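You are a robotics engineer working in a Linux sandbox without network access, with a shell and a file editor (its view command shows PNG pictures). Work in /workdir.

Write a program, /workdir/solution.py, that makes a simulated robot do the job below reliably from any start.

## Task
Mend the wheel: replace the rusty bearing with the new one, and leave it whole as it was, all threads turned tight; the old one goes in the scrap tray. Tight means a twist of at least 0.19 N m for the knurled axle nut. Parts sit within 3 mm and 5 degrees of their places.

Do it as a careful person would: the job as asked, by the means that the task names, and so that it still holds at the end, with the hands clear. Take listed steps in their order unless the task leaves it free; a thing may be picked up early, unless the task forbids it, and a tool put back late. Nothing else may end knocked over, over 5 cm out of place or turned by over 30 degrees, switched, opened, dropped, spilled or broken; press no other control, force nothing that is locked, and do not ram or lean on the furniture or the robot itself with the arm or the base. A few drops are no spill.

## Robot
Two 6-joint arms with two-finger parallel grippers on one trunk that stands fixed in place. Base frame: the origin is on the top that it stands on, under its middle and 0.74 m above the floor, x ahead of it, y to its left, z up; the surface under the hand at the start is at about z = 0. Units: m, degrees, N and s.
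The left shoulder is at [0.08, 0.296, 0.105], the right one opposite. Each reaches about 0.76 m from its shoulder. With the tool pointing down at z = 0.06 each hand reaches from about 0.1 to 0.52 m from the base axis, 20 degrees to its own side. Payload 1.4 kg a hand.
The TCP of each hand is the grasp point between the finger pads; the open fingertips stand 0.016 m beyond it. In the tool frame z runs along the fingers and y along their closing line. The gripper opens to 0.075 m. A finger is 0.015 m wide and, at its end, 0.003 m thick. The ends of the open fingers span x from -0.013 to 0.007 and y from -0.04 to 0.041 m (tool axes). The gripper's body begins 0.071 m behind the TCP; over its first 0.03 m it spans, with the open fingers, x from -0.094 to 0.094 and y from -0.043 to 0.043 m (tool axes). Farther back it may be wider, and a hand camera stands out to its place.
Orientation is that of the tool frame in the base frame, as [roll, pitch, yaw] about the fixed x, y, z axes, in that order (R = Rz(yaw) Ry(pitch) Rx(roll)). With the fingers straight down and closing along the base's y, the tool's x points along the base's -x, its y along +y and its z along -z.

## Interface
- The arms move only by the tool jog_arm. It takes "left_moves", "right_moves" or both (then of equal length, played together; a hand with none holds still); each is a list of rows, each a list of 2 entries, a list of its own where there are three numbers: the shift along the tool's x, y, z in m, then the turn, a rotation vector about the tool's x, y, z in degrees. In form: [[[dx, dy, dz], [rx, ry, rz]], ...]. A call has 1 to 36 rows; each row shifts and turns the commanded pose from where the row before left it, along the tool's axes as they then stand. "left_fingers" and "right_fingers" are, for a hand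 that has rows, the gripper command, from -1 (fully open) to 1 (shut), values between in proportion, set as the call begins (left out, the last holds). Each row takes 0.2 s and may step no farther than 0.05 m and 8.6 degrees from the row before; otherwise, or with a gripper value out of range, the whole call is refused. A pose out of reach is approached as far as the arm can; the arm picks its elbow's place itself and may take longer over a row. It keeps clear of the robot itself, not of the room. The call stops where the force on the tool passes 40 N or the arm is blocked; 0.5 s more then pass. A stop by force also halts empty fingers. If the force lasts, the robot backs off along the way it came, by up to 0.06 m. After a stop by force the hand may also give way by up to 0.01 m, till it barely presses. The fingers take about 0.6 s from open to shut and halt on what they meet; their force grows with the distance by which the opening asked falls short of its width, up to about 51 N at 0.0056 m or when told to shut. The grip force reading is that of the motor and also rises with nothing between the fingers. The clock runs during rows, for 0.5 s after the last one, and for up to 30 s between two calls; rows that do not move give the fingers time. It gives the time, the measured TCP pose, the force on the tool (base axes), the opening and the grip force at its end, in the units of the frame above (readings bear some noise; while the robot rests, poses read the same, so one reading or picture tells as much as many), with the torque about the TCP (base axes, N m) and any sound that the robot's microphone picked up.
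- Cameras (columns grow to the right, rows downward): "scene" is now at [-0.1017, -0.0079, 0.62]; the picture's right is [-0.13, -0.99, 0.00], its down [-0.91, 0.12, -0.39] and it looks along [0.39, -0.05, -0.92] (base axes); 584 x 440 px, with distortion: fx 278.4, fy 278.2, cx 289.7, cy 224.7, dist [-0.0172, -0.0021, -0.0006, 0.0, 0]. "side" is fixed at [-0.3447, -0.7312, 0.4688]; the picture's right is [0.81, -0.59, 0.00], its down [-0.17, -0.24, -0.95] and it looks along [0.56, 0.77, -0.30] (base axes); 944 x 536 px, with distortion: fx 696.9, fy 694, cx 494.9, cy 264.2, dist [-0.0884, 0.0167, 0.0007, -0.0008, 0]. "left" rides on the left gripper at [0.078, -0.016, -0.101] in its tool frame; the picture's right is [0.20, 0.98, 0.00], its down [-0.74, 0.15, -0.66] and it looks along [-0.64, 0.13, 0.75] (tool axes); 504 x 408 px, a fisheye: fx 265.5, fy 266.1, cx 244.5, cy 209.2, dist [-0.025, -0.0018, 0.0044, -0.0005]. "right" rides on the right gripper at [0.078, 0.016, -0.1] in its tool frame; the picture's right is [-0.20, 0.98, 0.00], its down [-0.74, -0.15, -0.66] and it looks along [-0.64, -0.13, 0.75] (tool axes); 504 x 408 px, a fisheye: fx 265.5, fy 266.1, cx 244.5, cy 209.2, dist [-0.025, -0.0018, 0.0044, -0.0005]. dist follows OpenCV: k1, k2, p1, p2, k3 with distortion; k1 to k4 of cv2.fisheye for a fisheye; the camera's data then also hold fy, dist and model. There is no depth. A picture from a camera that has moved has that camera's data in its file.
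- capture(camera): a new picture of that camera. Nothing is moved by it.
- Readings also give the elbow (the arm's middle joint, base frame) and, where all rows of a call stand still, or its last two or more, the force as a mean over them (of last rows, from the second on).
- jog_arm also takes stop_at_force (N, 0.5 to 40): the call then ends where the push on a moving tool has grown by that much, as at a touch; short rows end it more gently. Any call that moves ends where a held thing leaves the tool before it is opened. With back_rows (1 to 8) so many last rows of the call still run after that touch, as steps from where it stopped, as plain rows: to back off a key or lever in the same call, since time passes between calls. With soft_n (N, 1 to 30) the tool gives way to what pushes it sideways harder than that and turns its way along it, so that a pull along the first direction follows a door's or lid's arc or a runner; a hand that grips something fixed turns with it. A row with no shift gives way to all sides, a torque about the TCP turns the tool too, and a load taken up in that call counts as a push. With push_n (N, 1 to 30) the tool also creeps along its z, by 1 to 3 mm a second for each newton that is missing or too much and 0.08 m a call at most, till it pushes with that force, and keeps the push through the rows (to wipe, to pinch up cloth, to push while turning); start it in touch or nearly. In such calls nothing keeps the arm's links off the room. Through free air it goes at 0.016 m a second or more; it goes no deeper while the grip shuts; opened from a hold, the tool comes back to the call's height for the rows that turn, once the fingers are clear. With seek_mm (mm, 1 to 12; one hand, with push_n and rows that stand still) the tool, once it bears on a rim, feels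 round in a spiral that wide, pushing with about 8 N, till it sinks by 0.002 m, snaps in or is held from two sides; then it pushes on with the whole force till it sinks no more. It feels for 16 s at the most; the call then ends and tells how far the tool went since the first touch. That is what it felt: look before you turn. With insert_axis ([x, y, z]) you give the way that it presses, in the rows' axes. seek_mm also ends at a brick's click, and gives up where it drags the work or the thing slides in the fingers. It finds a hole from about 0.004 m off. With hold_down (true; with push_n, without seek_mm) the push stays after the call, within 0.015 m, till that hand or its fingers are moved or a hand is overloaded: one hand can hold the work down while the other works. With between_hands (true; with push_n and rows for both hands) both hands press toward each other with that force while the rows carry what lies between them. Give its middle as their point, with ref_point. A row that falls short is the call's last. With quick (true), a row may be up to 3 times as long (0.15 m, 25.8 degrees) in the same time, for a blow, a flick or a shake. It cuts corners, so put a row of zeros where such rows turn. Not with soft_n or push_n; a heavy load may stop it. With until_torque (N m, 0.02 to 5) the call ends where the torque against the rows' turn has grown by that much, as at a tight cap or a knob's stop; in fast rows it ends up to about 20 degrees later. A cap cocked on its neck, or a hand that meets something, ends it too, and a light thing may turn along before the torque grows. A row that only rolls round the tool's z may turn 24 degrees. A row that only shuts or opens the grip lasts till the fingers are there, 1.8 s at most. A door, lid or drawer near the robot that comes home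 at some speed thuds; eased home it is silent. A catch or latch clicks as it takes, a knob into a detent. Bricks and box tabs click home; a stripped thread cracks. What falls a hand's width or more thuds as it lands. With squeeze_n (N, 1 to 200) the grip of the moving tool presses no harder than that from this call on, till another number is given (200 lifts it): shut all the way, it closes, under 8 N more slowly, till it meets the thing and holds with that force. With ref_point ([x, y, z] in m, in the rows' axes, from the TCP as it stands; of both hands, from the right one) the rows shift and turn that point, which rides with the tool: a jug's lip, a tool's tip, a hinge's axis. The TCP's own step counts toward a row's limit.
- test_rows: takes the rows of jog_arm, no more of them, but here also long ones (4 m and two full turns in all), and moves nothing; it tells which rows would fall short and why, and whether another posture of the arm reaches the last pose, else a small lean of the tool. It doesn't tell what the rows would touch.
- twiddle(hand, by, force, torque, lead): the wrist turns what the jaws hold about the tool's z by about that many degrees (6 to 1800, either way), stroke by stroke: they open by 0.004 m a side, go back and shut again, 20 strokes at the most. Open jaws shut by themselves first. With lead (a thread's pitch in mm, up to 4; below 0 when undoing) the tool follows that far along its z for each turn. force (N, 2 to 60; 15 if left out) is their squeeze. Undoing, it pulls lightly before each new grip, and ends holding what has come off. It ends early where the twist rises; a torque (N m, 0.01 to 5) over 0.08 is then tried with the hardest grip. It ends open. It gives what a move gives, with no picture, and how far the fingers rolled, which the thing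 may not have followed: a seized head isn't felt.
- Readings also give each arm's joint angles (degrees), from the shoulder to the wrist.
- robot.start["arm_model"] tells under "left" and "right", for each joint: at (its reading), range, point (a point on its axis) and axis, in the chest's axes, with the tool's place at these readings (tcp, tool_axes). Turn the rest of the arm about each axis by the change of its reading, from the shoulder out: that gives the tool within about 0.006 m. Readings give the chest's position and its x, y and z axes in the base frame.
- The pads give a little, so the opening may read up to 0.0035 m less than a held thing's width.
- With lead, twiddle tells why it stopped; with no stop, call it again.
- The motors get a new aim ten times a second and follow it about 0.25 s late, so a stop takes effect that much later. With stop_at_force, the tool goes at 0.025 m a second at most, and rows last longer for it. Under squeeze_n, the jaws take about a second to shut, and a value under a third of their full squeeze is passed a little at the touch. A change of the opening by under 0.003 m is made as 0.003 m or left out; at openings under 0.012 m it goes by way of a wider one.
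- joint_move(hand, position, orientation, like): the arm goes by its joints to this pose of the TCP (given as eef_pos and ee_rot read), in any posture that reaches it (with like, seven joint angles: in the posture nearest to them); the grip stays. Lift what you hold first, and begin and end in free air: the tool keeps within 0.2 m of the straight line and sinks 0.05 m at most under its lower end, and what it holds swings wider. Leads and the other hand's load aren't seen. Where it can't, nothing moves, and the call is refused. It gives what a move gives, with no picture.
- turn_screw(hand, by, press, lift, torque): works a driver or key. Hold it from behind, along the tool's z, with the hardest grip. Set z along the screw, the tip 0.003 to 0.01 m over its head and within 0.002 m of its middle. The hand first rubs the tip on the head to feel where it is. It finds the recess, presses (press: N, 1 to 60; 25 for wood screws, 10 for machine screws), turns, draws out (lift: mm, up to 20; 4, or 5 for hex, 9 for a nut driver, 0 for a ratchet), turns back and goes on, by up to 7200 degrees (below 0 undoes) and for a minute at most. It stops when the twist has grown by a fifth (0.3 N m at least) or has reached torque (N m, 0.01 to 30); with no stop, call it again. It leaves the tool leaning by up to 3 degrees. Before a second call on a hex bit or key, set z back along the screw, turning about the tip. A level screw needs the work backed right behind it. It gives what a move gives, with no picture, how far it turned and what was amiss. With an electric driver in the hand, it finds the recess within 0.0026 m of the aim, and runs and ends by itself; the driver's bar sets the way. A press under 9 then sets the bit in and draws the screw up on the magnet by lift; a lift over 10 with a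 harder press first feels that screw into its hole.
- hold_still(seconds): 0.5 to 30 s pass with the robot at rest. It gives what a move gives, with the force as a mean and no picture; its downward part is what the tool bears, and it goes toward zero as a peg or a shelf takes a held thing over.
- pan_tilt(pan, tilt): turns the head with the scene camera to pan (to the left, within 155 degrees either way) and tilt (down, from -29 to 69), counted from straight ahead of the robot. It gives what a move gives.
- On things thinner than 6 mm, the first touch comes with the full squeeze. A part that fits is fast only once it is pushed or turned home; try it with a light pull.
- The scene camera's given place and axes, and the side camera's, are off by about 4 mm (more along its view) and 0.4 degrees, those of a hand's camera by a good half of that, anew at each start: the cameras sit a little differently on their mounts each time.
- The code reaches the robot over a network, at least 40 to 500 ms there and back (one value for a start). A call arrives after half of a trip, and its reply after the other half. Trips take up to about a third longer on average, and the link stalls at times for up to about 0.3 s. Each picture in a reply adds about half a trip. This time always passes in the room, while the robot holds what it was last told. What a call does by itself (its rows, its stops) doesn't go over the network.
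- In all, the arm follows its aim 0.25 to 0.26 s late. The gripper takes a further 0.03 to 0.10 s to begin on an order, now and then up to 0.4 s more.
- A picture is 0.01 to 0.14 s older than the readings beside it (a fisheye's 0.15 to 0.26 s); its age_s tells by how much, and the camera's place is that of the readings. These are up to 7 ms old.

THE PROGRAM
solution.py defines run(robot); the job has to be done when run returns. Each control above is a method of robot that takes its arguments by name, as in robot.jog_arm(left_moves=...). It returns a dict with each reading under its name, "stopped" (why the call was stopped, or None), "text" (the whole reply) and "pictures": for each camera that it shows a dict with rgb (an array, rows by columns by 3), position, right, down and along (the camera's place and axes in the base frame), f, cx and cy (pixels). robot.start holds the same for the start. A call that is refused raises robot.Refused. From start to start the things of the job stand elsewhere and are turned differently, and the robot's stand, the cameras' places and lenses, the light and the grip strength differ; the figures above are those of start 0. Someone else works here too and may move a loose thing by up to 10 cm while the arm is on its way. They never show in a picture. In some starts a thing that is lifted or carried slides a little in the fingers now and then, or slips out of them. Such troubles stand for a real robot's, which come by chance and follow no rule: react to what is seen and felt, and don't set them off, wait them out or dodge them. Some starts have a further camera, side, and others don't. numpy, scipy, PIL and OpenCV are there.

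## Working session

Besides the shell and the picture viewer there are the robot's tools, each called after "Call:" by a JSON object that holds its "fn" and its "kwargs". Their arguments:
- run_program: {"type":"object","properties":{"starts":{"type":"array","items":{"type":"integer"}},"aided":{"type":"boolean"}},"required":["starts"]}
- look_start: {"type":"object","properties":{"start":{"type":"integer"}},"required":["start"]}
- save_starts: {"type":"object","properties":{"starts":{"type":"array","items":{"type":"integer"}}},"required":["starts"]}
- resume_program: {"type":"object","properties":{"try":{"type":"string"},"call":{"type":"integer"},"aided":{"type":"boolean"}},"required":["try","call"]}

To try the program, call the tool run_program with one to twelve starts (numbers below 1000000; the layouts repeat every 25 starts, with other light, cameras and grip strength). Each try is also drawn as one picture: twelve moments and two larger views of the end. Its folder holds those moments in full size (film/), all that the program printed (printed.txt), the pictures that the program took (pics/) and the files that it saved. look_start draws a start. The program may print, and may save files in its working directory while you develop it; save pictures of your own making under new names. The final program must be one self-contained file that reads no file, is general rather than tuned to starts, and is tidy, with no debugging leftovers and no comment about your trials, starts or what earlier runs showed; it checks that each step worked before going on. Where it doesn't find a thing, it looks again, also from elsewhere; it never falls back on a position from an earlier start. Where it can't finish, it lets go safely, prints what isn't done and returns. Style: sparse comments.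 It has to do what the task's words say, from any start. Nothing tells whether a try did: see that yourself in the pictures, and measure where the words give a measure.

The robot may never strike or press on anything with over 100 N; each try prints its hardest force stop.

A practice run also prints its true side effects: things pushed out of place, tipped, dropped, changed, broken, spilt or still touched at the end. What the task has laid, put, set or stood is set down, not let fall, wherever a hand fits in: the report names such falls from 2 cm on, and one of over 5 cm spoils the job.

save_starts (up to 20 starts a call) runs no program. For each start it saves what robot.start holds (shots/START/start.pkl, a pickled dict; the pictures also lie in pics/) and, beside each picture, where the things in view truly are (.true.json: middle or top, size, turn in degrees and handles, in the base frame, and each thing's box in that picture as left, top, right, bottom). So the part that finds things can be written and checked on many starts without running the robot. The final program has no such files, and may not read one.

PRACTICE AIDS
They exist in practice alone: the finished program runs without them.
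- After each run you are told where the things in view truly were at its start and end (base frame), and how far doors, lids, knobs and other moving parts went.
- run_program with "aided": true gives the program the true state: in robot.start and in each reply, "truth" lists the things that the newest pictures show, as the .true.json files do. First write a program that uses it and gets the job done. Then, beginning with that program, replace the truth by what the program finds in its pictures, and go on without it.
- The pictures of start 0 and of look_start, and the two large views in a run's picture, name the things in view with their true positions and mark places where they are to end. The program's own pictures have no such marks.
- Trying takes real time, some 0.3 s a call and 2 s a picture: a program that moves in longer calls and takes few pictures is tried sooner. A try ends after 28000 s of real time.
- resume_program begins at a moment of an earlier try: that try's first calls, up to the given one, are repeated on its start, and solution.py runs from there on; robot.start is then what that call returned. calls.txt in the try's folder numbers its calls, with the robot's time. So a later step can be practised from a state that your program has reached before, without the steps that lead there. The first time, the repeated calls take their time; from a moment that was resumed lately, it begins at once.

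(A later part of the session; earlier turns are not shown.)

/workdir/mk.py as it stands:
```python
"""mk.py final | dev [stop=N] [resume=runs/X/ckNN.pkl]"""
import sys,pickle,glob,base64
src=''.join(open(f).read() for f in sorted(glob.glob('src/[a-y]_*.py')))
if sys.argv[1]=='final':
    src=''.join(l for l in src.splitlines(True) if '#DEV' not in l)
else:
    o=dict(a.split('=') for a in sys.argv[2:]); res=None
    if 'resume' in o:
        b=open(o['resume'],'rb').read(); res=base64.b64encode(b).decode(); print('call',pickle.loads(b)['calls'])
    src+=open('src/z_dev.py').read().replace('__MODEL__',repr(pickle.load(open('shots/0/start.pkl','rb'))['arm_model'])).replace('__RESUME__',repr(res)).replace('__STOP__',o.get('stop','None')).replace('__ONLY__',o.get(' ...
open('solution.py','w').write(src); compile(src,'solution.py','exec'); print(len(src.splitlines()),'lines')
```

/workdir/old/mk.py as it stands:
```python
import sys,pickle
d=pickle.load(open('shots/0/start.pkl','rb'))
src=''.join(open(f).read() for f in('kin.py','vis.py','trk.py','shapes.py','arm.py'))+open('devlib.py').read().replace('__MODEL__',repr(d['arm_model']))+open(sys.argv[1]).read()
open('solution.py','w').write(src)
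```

```bash
cd /workdir && sed -n 1,420p src/e_job.py
```

```text
# The job

CLEAR, HOVER = 0.16, 0.07
TILTS, TILT_PLAY = (-35, 45), 8
THREAD_TOP = 0.128
FOUND, SURE = 0.42, 0.5
DISH_RADIUS, DISH_HEIGHT = 0.041, 0.09
TIGHT, WRIST_FRICTION, FIRM = 0.19, 0.2, 0.6


class Job:
    def __init__(self, robot):
        self.robot = robot
        self.left, self.right = Arm(robot, 'left'), Arm(robot, 'right')
        self.stack = [RUSTY, WHEEL, OUTER, COLLAR, NUT, CAP]
        self.place = {}
        self.fallen = {}  # the axes of parts that do not simply stand on the table or sit on the axle
        self.axle = self.tray = self.leaflet = None
        self.tilt, self.posture, self.floor = {}, {}, {}
        self.stroke = 0
        self.pan = 0

    def body(self, part):
        return part.lying(self.place[part], self.fallen.get(part, UP))

    def from_axle(self, p):
        return norm((p - self.axle)[:2])

    def forget(self, part):
        if part in self.stack:
            self.stack.remove(part)
        self.place.pop(part, None)
        self.fallen.pop(part, None)

    # Keeping clear

    def clearance(self, balls, skip=()):
        """The least distance of the balls from the things around; blocks are upright, rounded boxes."""
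        blocks = [(0 * UP, 0, (0, 0), 0.055, 0.075)]
        blocks += [(arm.base, 0, (0, 0), 0.052, 0.16) for arm in (self.left, self.right)]
        if self.axle is not None:
            blocks += [(self.axle, 0, (0, 0), radius, top)
                       for shape, radius, top in ((STAND, 0.075, 0.008), (AXLE, 0.019, AXLE.height)) if shape not in skip]
        if self.tray:
            middle, yaw = self.tray
            blocks += [(middle + TRAY_HALF[i % 2] * toward(yaw + 90 * i), yaw + 90 * i, (0, TRAY_HALF[1 - i % 2]), 0.005, TRAY_RIM)
                       for i in range(4)]
        P = balls[:, :3]
        post = -0.31 * np.maximum(P[:, 2:] - 0.09, 0) * toward(self.pan)
        distances = [self.off_leaflet(P) - 0.012, norm(P * LEVEL - post, axis=1) - 0.03]
        distances += [self.body(part).distance(P) for part in self.place if part not in skip]
        for middle, yaw, half, radius, top in blocks:
            beside = norm(np.maximum(np.abs((P - middle) @ np.c_[toward(yaw), toward(yaw + 90)]) - half, 0), axis=1) - radius
            above = P[:, 2] - top
            distances.append(np.hypot(np.maximum(beside, 0), np.maximum(above, 0)) + np.minimum(np.maximum(beside, above), 0))
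        return (np.min(distances, axis=0) - balls[:, 3]).min()

    def off_leaflet(self, P):
        if not self.leaflet:
            return np.ones(len(P))
        edge, yaw = self.leaflet
        behind, along, z = (P - edge) @ toward(yaw), (P - edge) @ toward(yaw + 90), P[:, 2]
        ahead = z * np.cos(LEAFLET_SLOPE) - behind * np.sin(LEAFLET_SLOPE)
        return np.max([ahead, np.abs(along) - LEAFLET_HALF, z - LEAFLET_TOP, behind - LEAFLET_DEPTH], axis=0)

    def way(self, arm, *stops):
        """Joint positions from where the arm is through these stops, and the room at each."""
        corners = np.array([arm.q, *stops])
        far = np.r_[0, np.cumsum(np.abs(np.diff(corners, axis=0)).max(1) + 1e-6)]
        path = np.array([np.interp(far[-1] * eased(np.degrees(far[-1]), 5.5), far, joint) for joint in corners.T]).T
        return list(path), [min(self.clearance(b), (b[:, 2] - b[:, 3]).min() - 0.02) for b in map(arm.balls, (arm.q, *path))]

    def route(self, arm, goal):
        """The first way to the goal that keeps well clear of everything, else the clearest."""
        if arm.chain.slack(goal) < -2:
            raise Trouble(f'the {arm.name} arm cannot reach that far')
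        a, b = arm.swung(arm.q), arm.swung(goal)
        detours = [[arm.perch(h, r) for h in headings]
                   for headings in ([(a + b) / 2], [a], [b], [a, b]) for r in (0.21, 0.17, 0.26)]
        detours += [[arm.gate(a)], [arm.gate(b)], [arm.perch(a, 0.17), arm.gate(a)]]
        narrow = []
        for detour in [[]] + detours:
            path, room = self.way(arm, *detour, goal)
            log('route', arm.name, arm.chain.forward(goal + arm.offset)[0] * 1000, 'vias', len(detour), 'room %.0f' % (min(room) * 1000))  #DEV
            if min(room) < min(0.022, room[0], room[-1]) - 0.003:
                if min(room) > min(0.003, room[0], room[-1]) - 0.003:
                    narrow.append((min(room), path))
            elif arm.passes(path):
                return path
        for _, path in sorted(narrow, key=lambda option: -option[0]):
            if arm.passes(path):
                return path
        raise Trouble(f'the {arm.name} arm finds no clear way')

    def go(self, arm, goal, **options):
        arm.drive(self.route(arm, goal), free=0.4, **options)

    def travel(self, arm, pose, **options):
        self.go(arm, arm.solve(pose), **options)

    def rest(self, arm):
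        self.go(arm, arm.perch(60 if arm is self.left else 0))
        if self.pan:
            self.turn_head(0)

    def turn_head(self, pan):
        """The head's pole leans away from where it looks, which also makes room for an arm."""
        self.robot.pan_tilt(pan=pan, tilt=66)
        self.pan = pan

    def postures(self, arm, hold, foot, opening, lift, skip=(), yaws=range(-130, 131, 10)):
        """Orientations in which the hand can stand there and rise by lift, as (merit, room, R), the best first."""
        found = []
        for yaw in yaws:
            R = stand(hold, foot, tool(arm.heading(foot) + yaw, tilt_of(hold)))[1]
            joints = [arm.solve(stand(hold, foot + z * UP, R)) for z in (0, lift)]
            slack = min(map(arm.chain.slack, joints))
            hands = [arm.balls(q, opening) for q in joints] if slack > 2 else None
            if hands and (hands[0] @ [0, 0, 1, -1.15]).min() > -0.003:
                room = min(self.clearance(balls, skip) for balls in hands)
                found.append((min(room, 0.025) + 0.0004 * min(slack, 12) - 0.00002 * abs(yaw), room, R))
        return sorted(found, key=lambda option: -option[0])

    def best_posture(self, arm, hold, foot, *more):
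        for _, _, R in self.postures(arm, hold, foot, *more):
            return R
        raise Trouble(f'the {arm.name} hand cannot get to {foot.round(2)}')

    def grips(self, arm, part):
        """The grips on a loose part that have room, the best first; some have it nearer to one finger.
        Beside the stand, the fingertips stay above its plate. A tipped part is taken across its level diameter,
        else by its faces."""
        foot, axis, usual, options = self.place[part], self.fallen.get(part, UP), self.tilt[arm.name], []
        higher = max(min(0.0155 - foot[2], part.shape.height + 0.002) - part.grip, 0) * (self.from_axle(foot) < 0.125)
        ways = [(usual + more, aside) for more in (0, -6, 6) for aside in (0, -0.008, 0.008)]
        yaws = [yaw for yaw in range(-130, 131, 10) if not 0.2 < abs(axis @ toward(arm.heading(foot) + yaw + 90)) < 0.97]
        for tilt, aside in ways + [(tilt, 0) for tilt in np.linspace(*TILTS, 9)]:
            hold = pinch(part, tilt, aside, higher)
            opening = min(part.opening + 2 * abs(aside), WIDEST)
            for merit, room, R in self.postures(arm, hold, foot, opening, HOVER, [part, STAND], yaws):
                held = part.body(foot, R.T @ axis)
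                cost = 0.0005 * abs(tilt_of(held) - usual) + abs(aside) + 0.04 * abs(held.axis[1])
                if room > 0.002:
                    options.append((merit - cost - 0.015 * self.askew(arm, held), hold, R, opening, room, self.askew(arm, held)))
        return [option[1:] for option in sorted(options, key=lambda option: -option[0])]

    def approach(self, arm, part):
        """The best grip that the arm can get to, with some play if that can be had, and the way there."""
        foot, best = self.place[part], (0, None)
        for hold, R, opening, room, askew in self.grips(arm, part):
            goal = arm.solve(stand(hold, foot + HOVER * UP, R))
            path, passing = self.way(arm, goal)
            if min(passing) < 0.012:
                folded = self.way(arm, arm.perch(arm.swung(goal), 0.17), goal)
                path, passing = max((path, passing), folded, key=lambda way: min(way[1]))
            bonus, grade = (min(passing) > 0.012) + 2 * (not askew), 0
            for play, points in ((0.001, 1), (0.004, 4)) if min(passing) > 0.002 and bonus + 4 > best[0] else ():
                shifts = [z * UP + play * toward(a) for z in (HOVER, HOVER / 2, 0) for a in range(0, 360, 90)]
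                joints = [arm.solve(stand(hold, foot + shift, R), goal) for shift in shifts]
                if min(map(arm.chain.slack, joints)) < 0 or not arm.passes(path, joints):
                    break
                grade = bonus + points
            log('  try tilt %.0f yaw %.0f aside %.0f room %.0f' % (tilt_of(hold), (np.degrees(np.arctan2(-R[0, 1], R[1, 1])) - arm.heading(foot) + 180) % 360 - 180, hold.foot[1] * 1000, room * 1000), 'passing %.0f grade %d' % (min(passing) * 1000, grade))  #DEV
            if grade > best[0]:
                best = grade, (hold, R, opening, room, path)
                DEV['choice'] = 'tilt %.0f yaw %.0f aside %.0f room %.0f' % (tilt_of(hold), (np.degrees(np.arctan2(-R[0, 1], R[1, 1])) - arm.heading(foot) + 180) % 360 - 180, hold.foot[1] * 1000, room * 1000), 'passing %.0f grade %d' % (min(passing) * 1000, grade)  #DEV
            if grade == 7:
                break
        if best[1] is None:
            raise Beyond(f'the {arm.name} hand cannot get to the {part.name}')
        log('  chose', *DEV['choice'])  #DEV
        return best[1]

    def askew(self, arm, hold):
        return abs(tilt_of(hold) - self.tilt[arm.name]) > TILT_PLAY + 4 or abs(hold.axis[1]) > 0.5

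    # Finding things

    def overview(self, pan=0):
        self.turn_head(pan)
        pic = self.robot.capture(camera='scene')['pictures']['scene']
        table = Plan(View(pic), 0.2 * toward(pan), 0.25, 0.01)
        return View(pic, balance(np.median(table.rgb[table.seen > 0], axis=0), WOOD))

    def survey(self):
        for pan in (0, -30, 30):
            view = self.overview(pan)
            score, foot = Plan(view, 0.25 * toward(pan) + 0.09 * UP, 0.45, 0.002).rounds(WHEEL.shape, 1)[0]
            if score > 0.45 and self.axle is None:
                self.axle = foot
            self.see_tray(view, 0.25 * toward(pan), 0.55)
            if self.axle is not None and self.tray:
                break
        else:
            raise Trouble('the wheel and the scrap tray were not both found')
        self.place = {part: self.axle + part.seat * UP for part in self.stack}
        self.map_table(self.right, view)
        behind = Plan(view, np.array([self.axle[0] + 0.52, self.axle[1], 0]), 0.5, 0.005)
        score, middle, yaw = behind.oblong(STEEL, (0.015, LEAFLET_HALF), (0.03, 0, 0.03), range(-44, 45, 2))
        if score > 0.45:
            self.leaflet = middle - 0.015 * toward(yaw), yaw
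        for foot in self.candidates(view, SPARE, self.axle, 0.5)[:1]:
            self.place[SPARE] = foot
        log('survey', self.axle * 1000, self.tray, self.leaflet, self.place.get(SPARE))  #DEV

    def map_table(self, arm, view):
        """Notes where the table beside the arm is bare."""
        plan = Plan(view, arm.base + 0.15 * toward(60), 0.35, 0.004)
        colour = tint(cv2.blur(plan.rgb, (3, 3)))
        wood = np.median(colour[(plan.seen > 0) & (np.abs(colour - WOOD) < 0.2).all(-1)], axis=0)
        self.floor[arm.name] = plan, (np.abs(colour - wood) < 0.075).all(-1)

    def see_tray(self, view, near, half):
        plan = Plan(view, near * LEVEL + 0.034 * UP, half, 0.004)
        score, middle, yaw = plan.oblong(GOLD, TRAY_HALF, (0.02,) * 3, range(0, 180, 6))
        log('  tray %.2f' % score, middle * 1000, yaw)  #DEV
        if score > 0.4:
            self.tray = middle, yaw
        return score > 0.4

    def in_tray(self, foot):
        middle, yaw = self.tray
        return (np.abs((foot - middle) @ np.c_[toward(yaw), toward(yaw + 90)]) < TRAY_HALF - 0.005).all()

    def candidates(self, view, part, near, half, level=0.0):
        """Places that look like the part and are not taken by something else."""
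        plan = Plan(view, near * LEVEL + (level + 0.85 * part.shape.height) * UP, half, 0.002)
        others = [foot * LEVEL for other, foot in self.place.items() if other is not part] + [self.axle]
        return [foot + level * UP for score, foot in plan.rounds(part.shape, 5)
                if score > 0.12 and norm(foot - others, axis=1).min() > 0.025 and self.off_leaflet(foot[None])[0] > 0]

    def assembly(self, without=None):
        shapes = [(part.shape, self.place[part][2]) for part in self.stack if part is not without]
        return Body([(AXLE, 0.0)] + shapes, self.axle)

    def surroundings(self, arm):
        return [Body([(STAND, 0.0)], self.axle)] + ([arm.held] if arm.part else [])

    def sight_axle(self, arm, wide=False):
        """Corrects the arm by what is on the axle."""
        view, seen = arm.look(), self.assembly()
        if wide:
            seen.foot = Plan(view, self.axle + 0.09 * UP, 0.16, 0.002).rounds(WHEEL.shape, 1)[0][1]
        quality = track(view, seen, self.surroundings(arm), reaches=(24, 12, 6, 3, 2, 2)[0 if wide else 1:], lean=6)
        log_fit('axle', quality, seen, self.assembly())  #DEV
        if quality > FOUND:
            arm.learn(seen, self.assembly())
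        return quality > FOUND

    def sight_on_axle(self, arm, part, heights):
        """Looks for the part at about these heights on the axle; notes where it is."""
        view, below = arm.look(), self.assembly(without=part)
        for z in (z for z in heights if z >= part.seat):
            seen, base = part.body(self.axle + z * UP), self.assembly(without=part)
            if WHEEL in self.stack and part is not WHEEL and track(view, base, [seen]) > FOUND:
                log_fit('base', 1, base, below)  #DEV
                seen = part.body(base.at(z), base.axis)
            else:
                base = below
            quality = track(view, seen, [base, *self.surroundings(arm)], loose=0.004, lean=2)
            foot = frame(base.axis).T @ (seen.centre - base.foot) - seen.middle * UP
            log('  on axle', part.name, 'q=%.2f' % quality, foot * 1000, 'seat', part.seat * 1000, 'lean %.1f' % seen.lean)  #DEV
            if quality > FOUND and norm(foot[:2]) < 0.007:
                if abs(foot[2] - part.seat) < (0.0025 if base is not below else 0.004):
                    foot = part.seat * UP
                self.place[part] = self.axle + max(foot[2], part.seat) * UP
                if part not in self.stack:
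                    self.stack.append(part)
                return True
        return False

    def sight_loose(self, arm, part, near):
        """Looks for the part on the table; notes where it is, and corrects the arm's height and lean by it."""
        if part in self.fallen:
            return self.sight_fallen(arm, part)
        view = arm.look()
        for foot in sorted(self.candidates(view, part, near, 0.22)[:3], key=lambda foot: norm(foot - near) > 0.03):
            level = TRAY_FLOOR * self.in_tray(foot)
            seen = part.body(foot + level * UP)
            quality = track(view, seen, lean=3)
            log_fit(part.name, quality, seen, part.body(near))  #DEV
            if quality > FOUND and abs(seen.foot[2]) < 0.025 and seen.lean < 12:
                seen = arm.learn(seen, part.body(seen.centre * LEVEL + level * UP), play=0.1)
                self.place[part] = seen.centre * LEVEL + level * UP
                return True
        return False

    def sight_fallen(self, arm, part):
        """Beside the axle, the things on it show where the hand is; then the part need not be seen well."""
        seen = self.body(part)
        placed = self.from_axle(seen.foot) < 0.12 and WHEEL in self.stack and self.sight_axle(arm)
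        quality = track(arm.look(), seen, [self.assembly()], (20, 10, 5, 3, 2, 2)[2 * placed:], 0.003 if placed else 0.01, 5, True)
        log_fit(part.name + ' fallen %d' % placed, quality, seen, self.body(part))  #DEV
        if quality > FOUND:
            self.place[part], self.fallen[part] = part.place_of(seen), seen.axis
        return placed or quality > FOUND

    def look_at(self, arm, target, side, distances):
        """A picture of the target, from that many degrees to the side; None if the hand cannot get there."""
        for distance, tilt in ((d, t) for d in distances for t in (10, 30, -15, 45)):
            R = tool(arm.heading(target) + side, tilt)
            p = target - distance * R[:, 2]
            q = arm.solve((p, R))
            if arm.chain.slack(q) > 2 and p[1] > -0.42 and self.clearance(arm.balls(q)) > 0.025:
                try:
                    path = self.route(arm, q)
                except Trouble:
                    continue
                arm.drive(path, free=0.4)
                if self.from_axle(target) < 0.12 and WHEEL in self.stack:
                    self.sight_axle(arm)
                return arm.look()
        return None

    def lies(self, view, part, target, half):
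        """The ways in which the part may lie around the target, on the table or on the wheel, the best first."""
        others, fits = [self.assembly()], []
        axes = [UP, -UP] + [leaning(lean, a) for lean in (35, 65, 95, 130) for a in range(0, 360, 40)]
        if target[2] > 0.06 and part is CAP:
            for a in range(0, 360, 15):
                axes = [leaning(lean, a) for lean in (-120, -90, -60, 60, 90, 120)] + [toward(a + 90), toward(a - 90)]
                middle = self.axle + DISH_RADIUS * toward(a) + DISH_HEIGHT * UP
                fits += tumble(view, part, middle, axes, others, reaches=(8, 4, 2, 2), loose=0.002, lean=8)
        else:
            for foot in self.candidates(view, part, target, half, 0.085 * (target[2] > 0.06))[:3]:
                fits += tumble(view, part, foot + 0.012 * UP, axes, others, reaches=(16, 8, 4, 3, 2, 2), loose=0.02, lean=20)
        return sorted([(quality, seen) for quality, seen in fits if quality > FOUND and -0.02 < seen.centre[2] < 0.13
                       and self.off_leaflet(seen.centre[None])[0] > -0.01], key=lambda fit: -fit[0])

    def examine(self, arm, part, target):
        """Finds how the part lies near the target. One picture leaves open which way it leans, so two are compared."""
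        views = [self.look_at(arm, target, side, (0.1, 0.14, 0.2, 0.28)) for side in (-25, 25)]
        best, found = SURE, None
        log('  examine', target * 1000, [v is not None for v in views], true_place(arm, part))  #DEV
        for view, other in (views, views[::-1]) if all(views) else ():
            for first, guess in self.lies(view, part, target, 0.08)[:8]:
                seen = part.body(guess.foot, guess.axis)
                second = track(other, seen, [self.assembly()], (12, 6, 3, 2, 2), 0.005, 5, True)
                score = (first + second) / 2 - 0.5 * norm(seen.axis - guess.axis) + 0.03 * (seen.lean < 12)
                log('   lie %.2f %.2f score %.2f lean %.0f to %.0f' % (first, second, score, seen.lean, heading_of(seen.axis)), seen.at(part.shape.height / 2) * 1000, (seen.centre - guess.centre) * 1000)  #DEV
                if score > best:
                    best, found = score, seen
        if found and found.lean < 12 and found.foot[2] < 0.025 and self.from_axle(found.foot) > 0.09:
            return self.sight_loose(arm, part, found.foot * LEVEL)
        if found:
            self.place[part], self.fallen[part] = part.place_of(found), found.axis
        return found is not None

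    def search(self, arm, part, near):
        """Looks for a part that is not where it was thought to be: on the axle, on the wheel, then ever farther off."""
        self.forget(part)
        if self.from_axle(near) < 0.09 and part.seat >= max([0] + [other.seat for other in self.stack]):
            self.over_axle(arm)
            if self.sight_on_axle(arm, part, (part.seat, part.seat + 0.008, 0.112, THREAD_TOP)):
                return
        arm.work_at('table')
        if self.from_axle(near) < 0.15 and WHEEL in self.stack and self.examine(arm, part, self.axle + DISH_HEIGHT * UP):
            return
        near = near * LEVEL
        spots = [arm.base + radius * toward(a) for radius in (0.22, 0.48) for a in range(-105, 106, 42)]
        for spot in sorted([near, self.axle] + spots, key=lambda spot: norm(spot - near)):
            view = self.look_at(arm, spot, 0, (0.17, 0.25, 0.35))
            log('  sweep', spot * 1000, view is not None)  #DEV
            for quality, seen in self.lies(view, part, spot, 0.25)[:1] if view else ():
                log('   glimpse %.2f' % quality, seen.centre * 1000)  #DEV
                if quality > SURE and self.examine(arm, part, seen.centre):
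                    return
        raise Beyond(f'the {arm.name} hand camera does not find the {part.name}')

    def parking_spot(self, arm, hold, owner):
        """The nearest bare piece of table on the owner's side that leaves room for the part and the hands."""
        part, (plan, bare) = arm.part, self.floor[owner.name]
        reach = part.shape.radius + 0.02
        share = plan.mean(bare, norm(level_grid(reach, plan.step), axis=-1) < reach).ravel()
        holds = {owner: pinch(part, self.tilt[owner.name]), arm: hold}
        best = -np.inf, None
        for heading in [*range(20, 116, 5), *range(15, -61, -5)] if owner is self.left else range(60, -16, -5):
            for radius in (0.24, 0.27, 0.3, 0.21, 0.33, 0.36):
                foot = owner.base + radius * toward(heading)
                joints = {a: a.solve(stand(h, foot, tool(a.heading(foot), tilt_of(h)))) for a, h in holds.items()}
                if min(a.chain.slack(q) for a, q in joints.items()) < 5:
                    continue
                hands = np.vstack([a.balls(q, part.opening) for a, q in joints.items()])
                room = min(self.clearance(hands) - 0.025, self.clearance(np.r_[foot, part.shape.radius][None]) - 0.04)
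                score = min(room, 0) + 0.1 * min(share[norm(plan.points - foot, axis=-1).argmin()] - 0.97, 0)
                if score >= 0:
                    return foot
                best = max(best, (score, foot), key=lambda option: option[0])
        if best[1] is None:
            raise Trouble(f'there is no room to set the {part.name} down')
        return best[1]

    # Taking and putting

    def at_axle(self, arm, hold, z, turn=0.0):
        return stand(hold, self.axle + z * UP, rotv(np.radians(turn) * UP) @ self.posture[arm.name])

    def over_axle(self, arm, **options):
        arm.work_at('axle')
        tips = max([AXLE.height] + [self.place[part][2] + part.shape.height for part in self.stack]) + 0.02
        hold, z = (arm.hold, CLEAR) if arm.part else (pinch(COLLAR, self.tilt[arm.name]), tips)
        self.travel(arm, self.at_axle(arm, hold, z), **options)

    def close_on(self, arm, part):
        """Shuts the fingers on the part; a wrong width shows that they missed it."""
        arm.fingers(0)
        log('  grip', part.name, 'gap %.1f' % (arm.gap * 1000), arm.reply[arm.name + '_grasp_force'], true_place(arm, part))  #DEV
        if arm.gap < 0.008 or (abs(arm.gap - part.width) > 0.004 and part not in self.fallen):
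            arm.fingers(part.opening)
            return False
        hold = self.body(part).within(*arm.pose)
        axis = unit(hold.axis * [1, 0, 1])
        arm.part, arm.width, arm.unsure = part, arm.gap, part in self.fallen
        arm.hold = part.body(hold.at(part.grip) * [1, 0, 1] - part.grip * axis, axis)
        return True

    def check_hold(self, arm):
        """Looks whether the part has shifted in the fingers."""
        seen = arm.held
        quality = track(arm.look(), seen, reaches=(12, 6, 3, 2, 2), loose=0.004, lean=4)
```

```bash
cd /workdir && sed -n 421,813p src/e_job.py
```

```text
        log_fit('hold', quality, seen.within(*arm.pose), arm.hold)  #DEV
        if quality > FOUND:
            sure = 1 / (1 + np.degrees(np.sqrt(seen.spread[3, 3] + seen.spread[4, 4])) ** 2 / 4)
            seen = seen.within(*arm.pose)
            turned = np.degrees(norm(seen.axis - arm.hold.axis))
            axis = unit((arm.hold.axis + (1 if turned > 6 else sure) * (seen.axis - arm.hold.axis)) * [1, 0, 1])
            arm.hold = arm.part.body(seen.centre - seen.middle * axis, axis)

    def take_off(self, arm, part):
        hold = pinch(part, self.tilt[arm.name])
        self.over_axle(arm, opening=WIDEST)
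        if not self.sight_axle(arm) or not self.sight_on_axle(arm, part, (self.place[part][2], THREAD_TOP, 0.112)):
            return self.search(arm, part, self.axle)
        z = self.place[part][2]
        arm.move(self.at_axle(arm, hold, z + 0.022), step=0.012, free=0.4)
        self.sight_axle(arm)
        for higher in (0, 0.003, -0.003):
            arm.settle(self.at_axle(arm, hold, z + higher), 0.003, step=0.006, opening=part.opening)
            if self.close_on(arm, part):
                break
        else:
            raise Trouble(f'the fingers missed the {part.name}')
        if part is NUT:
            self.unscrew(arm)
        arm.load = part.weight
        self.forget(part)
        arm.move(self.at_axle(arm, arm.hold, CLEAR), step=0.008)
        if arm.held.foot[2] < AXLE.height + 0.003:
            raise Trouble(f'the {part.name} is stuck on the axle')

    def pick_up(self, arm, part):
        arm.work_at('table')
        was = self.place[part]
        nearest = min(np.linspace(arm.base, was * LEVEL, 30), key=norm)
        if norm(nearest) < 0.22:
            self.turn_head(round(heading_of(nearest)))
        self.go(arm, arm.gate(arm.heading(was)), opening=WIDEST)
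        hold, R, opening, room, path = self.approach(arm, part)
        arm.drive(path, free=0.4)
        if not self.sight_loose(arm, part, was):
            return self.search(arm, part, was)
        if norm(self.place[part] - was) > np.clip(room - 0.01, 0.008, 0.025):
            return
        was = self.place[part]
        arm.move(stand(hold, was + 0.028 * UP, R), free=0.4)
        if not self.sight_loose(arm, part, was) or norm(self.place[part] - was) > 0.012:
            return arm.move(stand(hold, was + HOVER * UP, R))
        arm.settle(stand(hold, self.place[part], R), 0.003, step=0.007, opening=opening)
        if self.close_on(arm, part):
            arm.load = part.weight
            self.forget(part)
        arm.move(stand(hold, was + HOVER * UP, R), step=0.012)
        if part in self.fallen:
            self.search(arm, part, was)

    def take(self, arm, part, regrip):
        """A fallen part, and with regrip one that sits askew in the fingers, is set down and taken anew."""
        for _ in range(10):
            (self.take_off if part in self.stack else self.pick_up)(arm, part)
            if arm.part:
                self.check_hold(arm)
                if not (regrip and (arm.unsure or self.askew(arm, arm.hold))):
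                    return
                self.park(arm, part)
        raise Trouble(f'the {part.name} could not be picked up')

    def set_down(self, arm, hold, foot, R, opening):
        arm.move(stand(hold, foot + 0.014 * UP, R), step=0.012, free=0.4)
        for depth in (0.004, 0.009, 0.014, 0.019, 0.024):
            pose = stand(hold, foot - depth * UP, R)
            arm.move(pose, step=0.004)
            if arm.pose[0][2] - pose[0][2] > 0.004:
                break
        log('  set down', arm.held.foot * 1000, 'depth', depth, true_place(arm, arm.part))  #DEV
        self.place[arm.part] = arm.held.centre * LEVEL + foot[2] * UP
        arm.let_go(opening)
        arm.rise(0.11)

    def park(self, arm, part, owner=None):
        """Sets the part down as upright as the hand can; one that is upside down first comes to stand on edge."""
        arm.work_at('table')
        hold = propped(part, arm.hold, np.clip(tilt_of(arm.hold), *TILTS))
        foot = self.parking_spot(arm, hold, owner or arm)
        R = tool(arm.heading(foot), tilt_of(hold))
        self.travel(arm, stand(hold, foot + 0.06 * UP, R))
        self.check_hold(arm)
        hold = propped(part, arm.hold, np.clip(tilt_of(arm.hold), *TILTS))
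        upright = hold.axis @ arm.hold.axis > 0.9 and not arm.unsure
        self.set_down(arm, hold, foot, R, part.opening)
        if not (self.sight_loose(arm, part, self.place[part]) if upright else self.examine(arm, part, foot)):
            self.search(arm, part, foot)

    def scrap(self, arm, part):
        """The hand comes down steeply between the tray's walls, so the bearing touches down on its edge."""
        arm.work_at('table')
        hold, opening = propped(part, arm.hold, -8), part.width + 0.014
        for _ in range(4):
            foot = self.tray[0] + TRAY_FLOOR * UP
            R = self.best_posture(arm, hold, foot, opening, 0.1)
            self.travel(arm, stand(hold, foot + 0.1 * UP, R))
            if not self.see_tray(arm.look(), foot, 0.25):
                self.rest(arm)
                self.see_tray(self.overview(-20), foot, 0.5)
            elif norm((self.tray[0] - foot)[:2]) < 0.025:
                break
        else:
            raise Trouble('the scrap tray was not found')
        foot = self.tray[0] + TRAY_FLOOR * UP
        self.set_down(arm, hold, foot, R, opening)
        self.see_tray(arm.look(), foot, 0.25)
        if not self.sight_loose(arm, part, foot):
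            self.search(arm, part, foot)

    def stir(self, arm, z, radius):
        """Moves the held part round in a small circle while it bears down."""
        p, R = self.at_axle(arm, arm.hold, z)
        ways = [toward(a) * min(1, a / 90, (540 - a) / 90) for a in range(30, 541, 30)]
        arm.follow([(p + radius * way, rotv(0.02 * np.cross(UP, way)) @ R) for way in ways])

    def feed(self, arm, end, short=0.0):
        """Lowers the held part along the axle, feeling round where it catches; it may stay that far short of the end."""
        z = arm.held.foot[2]
        while z > end:
            z = max(end, z - (0.011 if z > 0.1 or z < end + 0.02 else 0.02))
            arm.move(self.at_axle(arm, arm.hold, z), step=0.005)
            log('  feed %.0f' % (z * 1000), (arm.held.foot - self.axle) * 1000, true_place(arm, arm.part))  #DEV
            for radius in (0.002, 0.004, 0.006):
                if arm.held.foot[2] > z + 0.0045:
                    self.stir(arm, max(z, arm.held.foot[2] - 0.006), radius)
                    arm.move(self.at_axle(arm, arm.hold, z), step=0.005)
                    log('  stirred', radius, (arm.held.foot - self.axle) * 1000, true_place(arm, arm.part))  #DEV
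            if arm.held.foot[2] > max(z + 0.0045, end + short):
                raise Trouble(f'the {arm.part.name} catches on the axle')

    def put_on(self, arm, part):
        self.over_axle(arm)
        self.check_hold(arm)
        arm.move(self.at_axle(arm, arm.hold, AXLE.height + 0.011), step=0.005, free=0.4)
        if WHEEL in self.stack:
            self.sight_axle(arm)
        arm.settle(self.at_axle(arm, arm.hold, AXLE.height + 0.005), 0.0015, step=0.004, free=0.4)
        arm.heard = ''
        if part is NUT:
            self.screw_on(arm)
        elif part is CAP:
            self.feed(arm, part.seat + 0.001)
            self.press_home(arm)
        else:
            self.feed(arm, part.seat, short=0.008)
            self.stir(arm, part.seat - 0.004, 0.002)
        arm.let_go(part.opening)
        self.stack.append(part)
        self.place[part] = self.axle + part.seat * UP
        hold = pinch(part, self.tilt[arm.name])
        if part is NUT:
            self.swing(arm, hold, 0, part.seat)
        arm.move(self.at_axle(arm, hold, part.seat + 0.03), step=0.01, opening=WIDEST)
        found = self.sight_on_axle(arm, part, (part.seat, part.seat + 0.008))
        arm.move(self.at_axle(arm, pinch(COLLAR, self.tilt[arm.name]), 0.17), step=0.012)
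        if not found:
            self.search(arm, part, self.axle)

    def press_home(self, arm):
        for force in (12, 18, 24, 30):
            if 'snap' in arm.heard or 'click' in arm.heard:
                return
            arm.move(self.at_axle(arm, arm.hold, CAP.seat), push=force)
            log('  press', force, arm.heard, true_place(arm, CAP))  #DEV
        arm.move(self.at_axle(arm, arm.hold, CAP.seat))
        if self.lifts(arm, 0.005):
            raise Trouble('the cap does not snap on')

    # The nut

    def turn_of(self, arm):
        return np.degrees(logr(arm.pose[1] @ self.posture[arm.name].T)[2])

    def swing(self, arm, hold, turn, z, pitch=0.0, **options):
        """Turns the hand about the axle to the angle turn, along a thread that starts at the height z."""
        start = self.turn_of(arm)
        turns = (turn - start) * eased(abs(turn - start), 15 if options.get('quick') else 7.5)
        return arm.follow([self.at_axle(arm, hold, z + pitch * a / 360, start + a) for a in turns], **options)

    def lifts(self, arm, height=0.008):
        """Whether the held part follows a light pull."""
        p, R = arm.pose
        arm.move((p + height * UP, R), step=0.004)
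        log('  pull %.1f' % ((arm.pose[0][2] - p[2]) * 1000), 'twist %.2f' % arm.twist, true_place(arm, arm.part))  #DEV
        return arm.pose[0][2] - p[2] > 0.0025

    def regrip(self, arm, turn):
        hold = pinch(NUT, self.tilt[arm.name])
        arm.let_go(0.062)
        self.swing(arm, hold, turn, self.place[NUT][2], quick=True, free=0.25)
        if not self.close_on(arm, NUT):
            raise Trouble('the fingers missed the nut')

    def turn_nut(self, arm, turn, **options):
        start = self.turn_of(arm)
        finished = self.swing(arm, arm.hold, turn, self.place[NUT][2], PITCH, **options)
        z = self.place[NUT][2] + PITCH * (self.turn_of(arm) - start) / 360
        self.place[NUT] = self.axle + np.clip(z, NUT.seat, THREAD_TOP) * UP
        log('  turned %.0f' % (self.turn_of(arm) - start), 'twist %.2f' % arm.twist, (arm.held.foot - self.axle) * 1000)  #DEV
        return finished

    def unscrew(self, arm):
        for _ in range(int(10 * 180 / self.stroke)):
            if self.lifts(arm):
                return self.swing(arm, arm.hold, 0, THREAD_TOP + 0.008)
            self.regrip(arm, -self.stroke)
            self.turn_nut(arm, self.stroke)
        arm.let_go(NUT.opening)
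        raise Trouble('the nut does not come off')

    def screw_on(self, arm):
        hover, bearing_down = THREAD_TOP + 0.007, THREAD_TOP - 0.004
        self.feed(arm, hover)
        for attempt in range(4):
            self.swing(arm, arm.hold, self.stroke, hover)
            arm.move(self.at_axle(arm, arm.hold, bearing_down, self.stroke), step=0.004)
            log('  on thread', (arm.held.foot - self.axle) * 1000, true_place(arm, NUT))  #DEV
            self.swing(arm, arm.hold, -self.stroke, bearing_down - 0.002 * attempt, PITCH, until_torque=0.25)
            if not self.lifts(arm):
                break
            self.swing(arm, arm.hold, 0, hover)
            self.check_hold(arm)
            self.sight_axle(arm)
        else:
            raise Trouble('the nut does not take the thread')
        self.stack.append(NUT)
        self.place[NUT] = self.axle + (THREAD_TOP - PITCH / 2) * UP
        enough = FIRM
        for _ in range(int(10 * 180 / self.stroke)):
            self.regrip(arm, self.stroke)
            if not self.turn_nut(arm, -self.stroke, until_torque=0.25) or arm.twist > 0.28:
                if self.tighten(arm) > enough:
                    return self.stack.remove(NUT)
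                enough = max(enough - 0.06, TIGHT + WRIST_FRICTION)
        arm.let_go(NUT.opening)
        raise Trouble('the nut does not get tight')

    def tighten(self, arm):
        """Turns on by small steps until the nut stands firm; returns the greatest twist felt."""
        self.regrip(arm, 15)
        turn, most = self.turn_of(arm), 0.0
        for _ in range(22):
            turn = min(turn, self.turn_of(arm)) - 1.6
            arm.move(self.at_axle(arm, arm.hold, self.place[NUT][2], turn))
            log('  tighten %.1f twist %.2f' % (self.turn_of(arm), arm.twist), true_place(arm, NUT) if arm.twist > 0.5 else '')  #DEV
            most = max(most, arm.twist)
            if most > FIRM:
                break
        return most

    # The steps

    def prepare(self):
        views = {}
        for arm in (self.left, self.right):
            views[arm] = [arm.hand_view(self.robot.start['pictures'][arm.name])] if arm.gap > 0.074 else []
            arm.anchor()
            p, R = arm.pose
            arm.move((p + 0.04 * unit(arm.base - p * LEVEL) + 0.02 * UP, R), opening=WIDEST)
            self.go(arm, arm.perch(0))
            views[arm].append(arm.glance())
        self.rest(self.left)
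        self.survey()
        self.map_table(self.left, self.left.look())
        self.choose_postures()
        for arm in (self.right, self.left):
            self.travel(arm, self.highest(arm, 0.195))
            arm.check_camera(views[arm] + [arm.glance()])
            seen = self.sight_axle(arm, wide=True)
            self.travel(arm, self.highest(arm, 0.175))
            if not self.sight_axle(arm, wide=not seen):
                raise Trouble(f'the {arm.name} hand camera does not see the wheel')
            if arm is self.right:
                self.rest(arm)
        self.choose_postures()

    def highest(self, arm, z):
        hold = pinch(COLLAR, self.tilt[arm.name])
        poses = [self.at_axle(arm, hold, z - 0.004 * i) for i in range(6)]
        return next((pose for pose in poses if arm.slack(pose) > 2), poses[-1])

    def choose_postures(self):
        """The left hand leans out just enough to lift the wheel off. The right one leans so that the axle
        passes between its body and its camera when it reaches down to the lower bearing."""
        arm, heading = self.left, self.left.heading(self.axle)
        tilts = [t for t in range(13, 37, 2) if arm.slack(stand(pinch(WHEEL, t), self.axle + CLEAR * UP, tool(heading, t))) > 4]
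        if not tilts:
            raise Trouble('the wheel is out of reach')
        self.tilt = {'left': tilts[0], 'right': -25}
        self.posture['left'] = tool(heading, tilts[0])
        hold = pinch(NUT, tilts[0])
        self.stroke = next((a for a in range(95, 30, -5)
                            if arm.slack(*(self.at_axle(arm, hold, THREAD_TOP + 0.01, s * (a + 8)) for s in (-1, 1))) > 3), 30)
        self.posture['right'] = self.best_posture(self.right, pinch(RUSTY, -25), self.place[RUSTY], WIDEST, 0.145,
                                                  [AXLE, STAND, *self.stack], range(-130, -99, 5))
        log('postures', self.tilt, self.stroke)  #DEV

    def done(self, part, put):
        """A part that has fallen beside the wheel may stay there until the wheel is out of the way."""
        place = self.place.get(part)
        if put == self.park and WHEEL in self.stack and part not in self.stack:
            return place is None or place[2] < 0.05
        if place is None or (part in self.stack) != (put == self.put_on):
            return False
        if put == self.put_on:
            return place[2] <= part.seat
        if put == self.scrap:
            return self.in_tray(place)
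        return self.from_axle(place) > 0.2 and part not in self.fallen

    def shift(self, owner, part, put):
        """Takes the part from wherever it is and puts it, again and again until that is seen to have worked.
        What is beyond the owner's hand, the other hand brings over."""
        arm, near = owner, (self.axle + owner.base) / 2
        must_feel = put == self.put_on and part in (NUT, CAP)
        for _ in range(10):
            try:
                arm.anchor()
                if not arm.part:
                    if part not in self.place:
                        self.search(arm, part, near)
                    if self.done(part, put) and not must_feel and arm is owner:
                        return
                    near = self.place[part]
                    self.take(arm, part, put == self.put_on and arm is owner)
                if arm is not owner:
                    self.park(arm, part, owner)
                    self.rest(arm)
                    arm = owner
                    continue
                put(arm, part)
                if self.done(part, put):
                    return
            except (Trouble, self.robot.Refused) as trouble:
                print(f'{part.name}: {trouble}')
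                if isinstance(trouble, Slipped):
                    near = arm.held.foot
                    arm.let_go(WIDEST)
                    self.forget(part)
                self.back_off(arm)
                if isinstance(trouble, Beyond):
                    self.rest(arm)
                    if put == self.park and self.done(part, put):
                        return
                    arm = self.left if arm is self.right else self.right
        raise Trouble(f'the {part.name} could not be put in its place')

    def back_off(self, arm):
        if arm.part in self.stack:
            arm.let_go(arm.part.opening)
        for retreat in (lambda: arm.rise(0.21 if arm.part is WHEEL else 0.19, step=0.008), lambda: self.rest(arm)):
            try:
                return retreat()
            except (Trouble, self.robot.Refused) as trouble:
                print(trouble)

    def steps(self):
        left, right, parts = self.left, self.right, [CAP, NUT, COLLAR, OUTER, WHEEL]
        steps = [('finding the parts', self.prepare)]
        steps += [(f'taking off the {part.name}', self.shift, left, part, self.park) for part in parts]
        steps += [(f'laying the {part.name} ready', self.shift, left, part, self.park) for part in parts[:-1]]
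        steps += [('making room', self.rest, left),
                  ('scrapping the rusty bearing', self.shift, right, RUSTY, self.scrap),
                  ('fitting the new bearing', self.shift, right, SPARE, self.put_on),
                  ('making room', self.rest, right)]
        steps += [(f'fitting the {part.name}', self.shift, left, part, self.put_on) for part in parts[::-1]]
        return steps + [('clearing the hands', self.rest, left)]

    def give_up(self):
        for arm in (self.left, self.right):
            try:
                if arm.part:
                    (self.scrap if arm.part is RUSTY else self.park)(arm, arm.part)
                self.rest(arm)
            except (Trouble, self.robot.Refused) as trouble:
                print(trouble)


def run(robot):
    job = Job(robot)
    steps = job.steps()
    for i, (name, action, *arguments) in enumerate(steps):
        if skip_step(job, i, name): continue  #DEV
        try:
            action(*arguments)
        except (Trouble, robot.Refused) as trouble:
            print(f'Stopped: {trouble}. Not done: {", ".join(step[0] for step in steps[i:])}.')
            return job.give_up()
    print('The wheel is mended.')
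```

```bash
cd /workdir && python3 mk.py dev && cat lst.py && python3 lst.py | head -40; ls runs | tail -5; ls runs/032* | head -30
```

```text
1730 lines
import json,glob,pickle
for s in range(25):
    T={}
    for f in glob.glob(f'shots/{s}/pics/*.true.json'):
        for t in json.load(open(f))['things']:
            if 'centre' in t: T[(t['name'],round(t['centre'][2],2))]=t
    g=lambda n,z=None:[t for k,t in T.items() if k[0]==n and (z is None or k[1]==z)]
    d=pickle.load(open(f'shots/{s}/start.pkl','rb'))
    f=lambda L:' '.join(f"{t['centre'][0]:.3f},{t['centre'][1]:.3f},y{t['yaw']:.0f}" for t in L)
    print(s,'W',f(g('sack truck wheel')),'B',f(g('bearing',0.01)),'T',f(g('scrap tray')),'L',f(g('leaflet')),g('leaflet')[0]['size'],'top',[k[0] for k in T if k[1]==0.1],[round(x,2) for x in d['left_eef_pos']+d['right_eef_pos']],d['head pan, tilt'])
0 W 0.165,0.050,y-90 B 0.041,-0.127,y-161 T 0.260,-0.220,y-90 L 0.398,0.096,y-91 [0.42, 0.193, 0.265] top ['bearing'] [0.3, 0.24, 0.13, 0.4, -0.29, 0.13] [-7.7, 66.8]
1 W 0.165,0.050,y-90 B 0.114,-0.097,y160 T 0.260,-0.220,y-90 L 0.448,0.114,y-80 [0.42, 0.193, 0.265] top ['bearing'] [0.31, 0.29, 0.12, 0.4, -0.29, 0.12] [-24.7, 64.0]
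2 W 0.165,0.050,y-90 B 0.111,-0.098,y-143 T 0.260,-0.220,y-90 L 0.466,0.005,y-87 [0.42, 0.193, 0.265] top ['bearing'] [0.4, 0.29, 0.11, 0.4, -0.29, 0.12] [-21.5, 57.5]
3 W 0.165,0.000,y-90 B 0.121,-0.193,y81 T 0.260,-0.270,y-90 L 0.413,0.108,y-85 [0.42, 0.193, 0.265] top ['bearing'] [0.31, 0.29, 0.14, 0.4, -0.29, 0.13] [-19.1, 68.8]
4 W 0.165,0.050,y-90 B 0.198,-0.062,y34 T 0.260,-0.220,y-90 L 0.443,0.101,y-77 [0.42, 0.193, 0.265] top ['bearing'] [0.31, 0.29, 0.15, 0.4, -0.29, 0.12] [-14.8, 61.9]
5 W 0.165,0.050,y-90 B 0.161,-0.194,y-138 T 0.260,-0.220,y-90 L 0.390,0.139,y-95 [0.42, 0.193, 0.265] top ['bearing'] [0.3, 0.29, 0.14, 0.4, -0.29, 0.13] [-4.3, 59.1]
6 W 0.165,0.050,y-90 B 0.245,-0.038,y-126 T 0.260,-0.220,y-90 L 0.459,0.046,y-94 [0.42, 0.193, 0.265] top ['bearing'] [0.31, 0.29, 0.12, 0.4, -0.29, 0.12] [-1.7, 64.4]
7 W 0.165,0.100,y-90 B 0.090,-0.031,y-79 T 0.260,-0.170,y-90 L 0.453,0.123,y-83 [0.42, 0.193, 0.265] top ['bearing'] [0.31, 0.29, 0.14, 0.4, -0.29, 0.13] [14.1, 68.8]
8 W 0.165,0.050,y-90 B 0.158,-0.128,y120 T 0.260,-0.220,y-90 L 0.474,0.080,y-96 [0.42, 0.193, 0.265] top ['bearing'] [0.4, 0.29, 0.14, 0.4, -0.29, 0.12] [-17.9, 67.6]
9 W 0.165,0.050,y-90 B 0.169,-0.070,y-69 T 0.260,-0.220,y-90 L 0.436,0.118,y-84 [0.42, 0.193, 0.265] top ['bearing'] [0.31, 0.29, 0.12, 0.4, -0.29, 0.13] [-5.3, 64.6]
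10 W 0.165,0.050,y-90 B 0.034,-0.109,y129 T 0.260,-0.220,y-90 L 0.465,-0.029,y-87 [0.42, 0.193, 0.265] top ['bearing'] [0.39, 0.29, 0.12, 0.31, -0.29, 0.13] [-6.4, 67.6]
11 W 0.165,0.050,y-90 B 0.249,-0.055,y-153 T 0.260,-0.220,y-90 L 0.429,0.111,y-99 [0.42, 0.193, 0.265] top ['bearing'] [0.31, 0.29, 0.13, 0.4, -0.29, 0.12] [-10.7, 68.8]
12 W 0.165,0.100,y-90 B 0.274,-0.050,y133 T 0.260,-0.170,y-90 L 0.444,0.143,y-88 [0.42, 0.193, 0.265] top ['bearing'] [0.3, 0.29, 0.13, 0.4, -0.29, 0.13] [-2.8, 59.6]
13 W 0.165,-0.050,y-90 B 0.028,-0.146,y-109 T 0.260,-0.320,y-90 L 0.437,0.033,y-109 [0.42, 0.193, 0.265] top ['bearing'] [0.4, 0.29, 0.12, 0.4, -0.29, 0.13] [-11.2, 66.7]
14 W 0.165,0.050,y-90 B 0.110,-0.102,y122 T 0.260,-0.220,y-90 L 0.487,-0.048,y-89 [0.42, 0.193, 0.265] top ['bearing'] [0.4, 0.29, 0.12, 0.39, -0.22, 0.13] [-9.7, 60.0]
15 W 0.165,0.050,y-90 B 0.133,-0.099,y-135 T 0.260,-0.220,y-90 L 0.488,0.015,y-90 [0.42, 0.193, 0.265] top ['bearing'] [0.4, 0.29, 0.12, 0.4, -0.29, 0.12] [-17.3, 58.7]
16 W 0.165,0.050,y-90 B 0.018,-0.125,y39 T 0.190,-0.098,y-89 L 0.418,0.129,y-86 [0.42, 0.193, 0.265] top ['bearing'] [0.3, 0.29, 0.14, 0.4, -0.29, 0.12] [-11.4, 68.5]
17 W 0.165,-0.050,y-90 B -0.003,-0.113,y-132 T 0.260,-0.320,y-90 L 0.447,-0.079,y-85 [0.42, 0.193, 0.265] top ['bearing'] [0.4, 0.29, 0.11, 0.31, -0.29, 0.13] [-34.9, 64.7]
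18 W 0.165,0.000,y-90 B 0.004,-0.213,y171 T 0.260,-0.270,y-90 L 0.367,0.088,y-91 [0.42, 0.193, 0.265] top ['bearing'] [0.29, 0.37, 0.13, 0.4, -0.29, 0.12] [-16.1, 68.8]
19 W 0.165,0.100,y-90 B 0.116,-0.018,y152 T 0.260,-0.170,y-90 L 0.396,0.149,y-99 [0.42, 0.193, 0.265] top ['bearing'] [0.31, 0.29, 0.13, 0.4, -0.29, 0.13] [-1.7, 64.7]
20 W 0.165,0.050,y-90 B 0.142,-0.122,y-156 T 0.260,-0.220,y-90 L 0.460,0.113,y-87 [0.42, 0.193, 0.265] top ['bearing'] [0.31, 0.29, 0.12, 0.4, -0.29, 0.13] [0.2, 63.2]
21 W 0.165,0.000,y-90 B 0.182,-0.126,y97 T 0.260,-0.270,y-90 L 0.446,0.089,y-87 [0.42, 0.193, 0.265] top ['bearing'] [0.31, 0.29, 0.14, 0.4, -0.29, 0.12] [-14.7, 68.8]
22 W 0.165,0.100,y-90 B 0.130,-0.129,y9 T 0.260,-0.170,y-90 L 0.447,0.159,y-98 [0.42, 0.193, 0.265] top ['bearing'] [0.31, 0.29, 0.13, 0.4, -0.29, 0.12] [-16.9, 68.8]
23 W 0.165,0.050,y-90 B 0.065,-0.111,y42 T 0.260,-0.220,y-90 L 0.477,-0.072,y-90 [0.42, 0.193, 0.265] top ['bearing'] [0.4, 0.29, 0.12, 0.31, -0.29, 0.13] [-1.1, 65.8]
24 W 0.165,0.050,y-90 B 0.133,-0.077,y-75 T 0.260,-0.220,y-90 L 0.421,0.120,y-96 [0.42, 0.193, 0.265] top ['bearing'] [0.31, 0.29, 0.13, 0.4, -0.29, 0.12] [-7.0, 61.6]
032_start13
032_start23
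032_start3
032_start5
032_start7
runs/032_start1:
calls.txt
ck00.pkl
ck01.pkl
ck02.pkl
drives.pkl
film
film.png
log.txt
pics
printed.txt
solution.py
tracks.pkl

runs/032_start13:
calls.txt
ck00.pkl
ck01.pkl
ck02.pkl
drives.pkl
film
film.png
log.txt
pics
printed.txt
solution.py
tracks.pkl

runs/032_start23:
calls.txt
```

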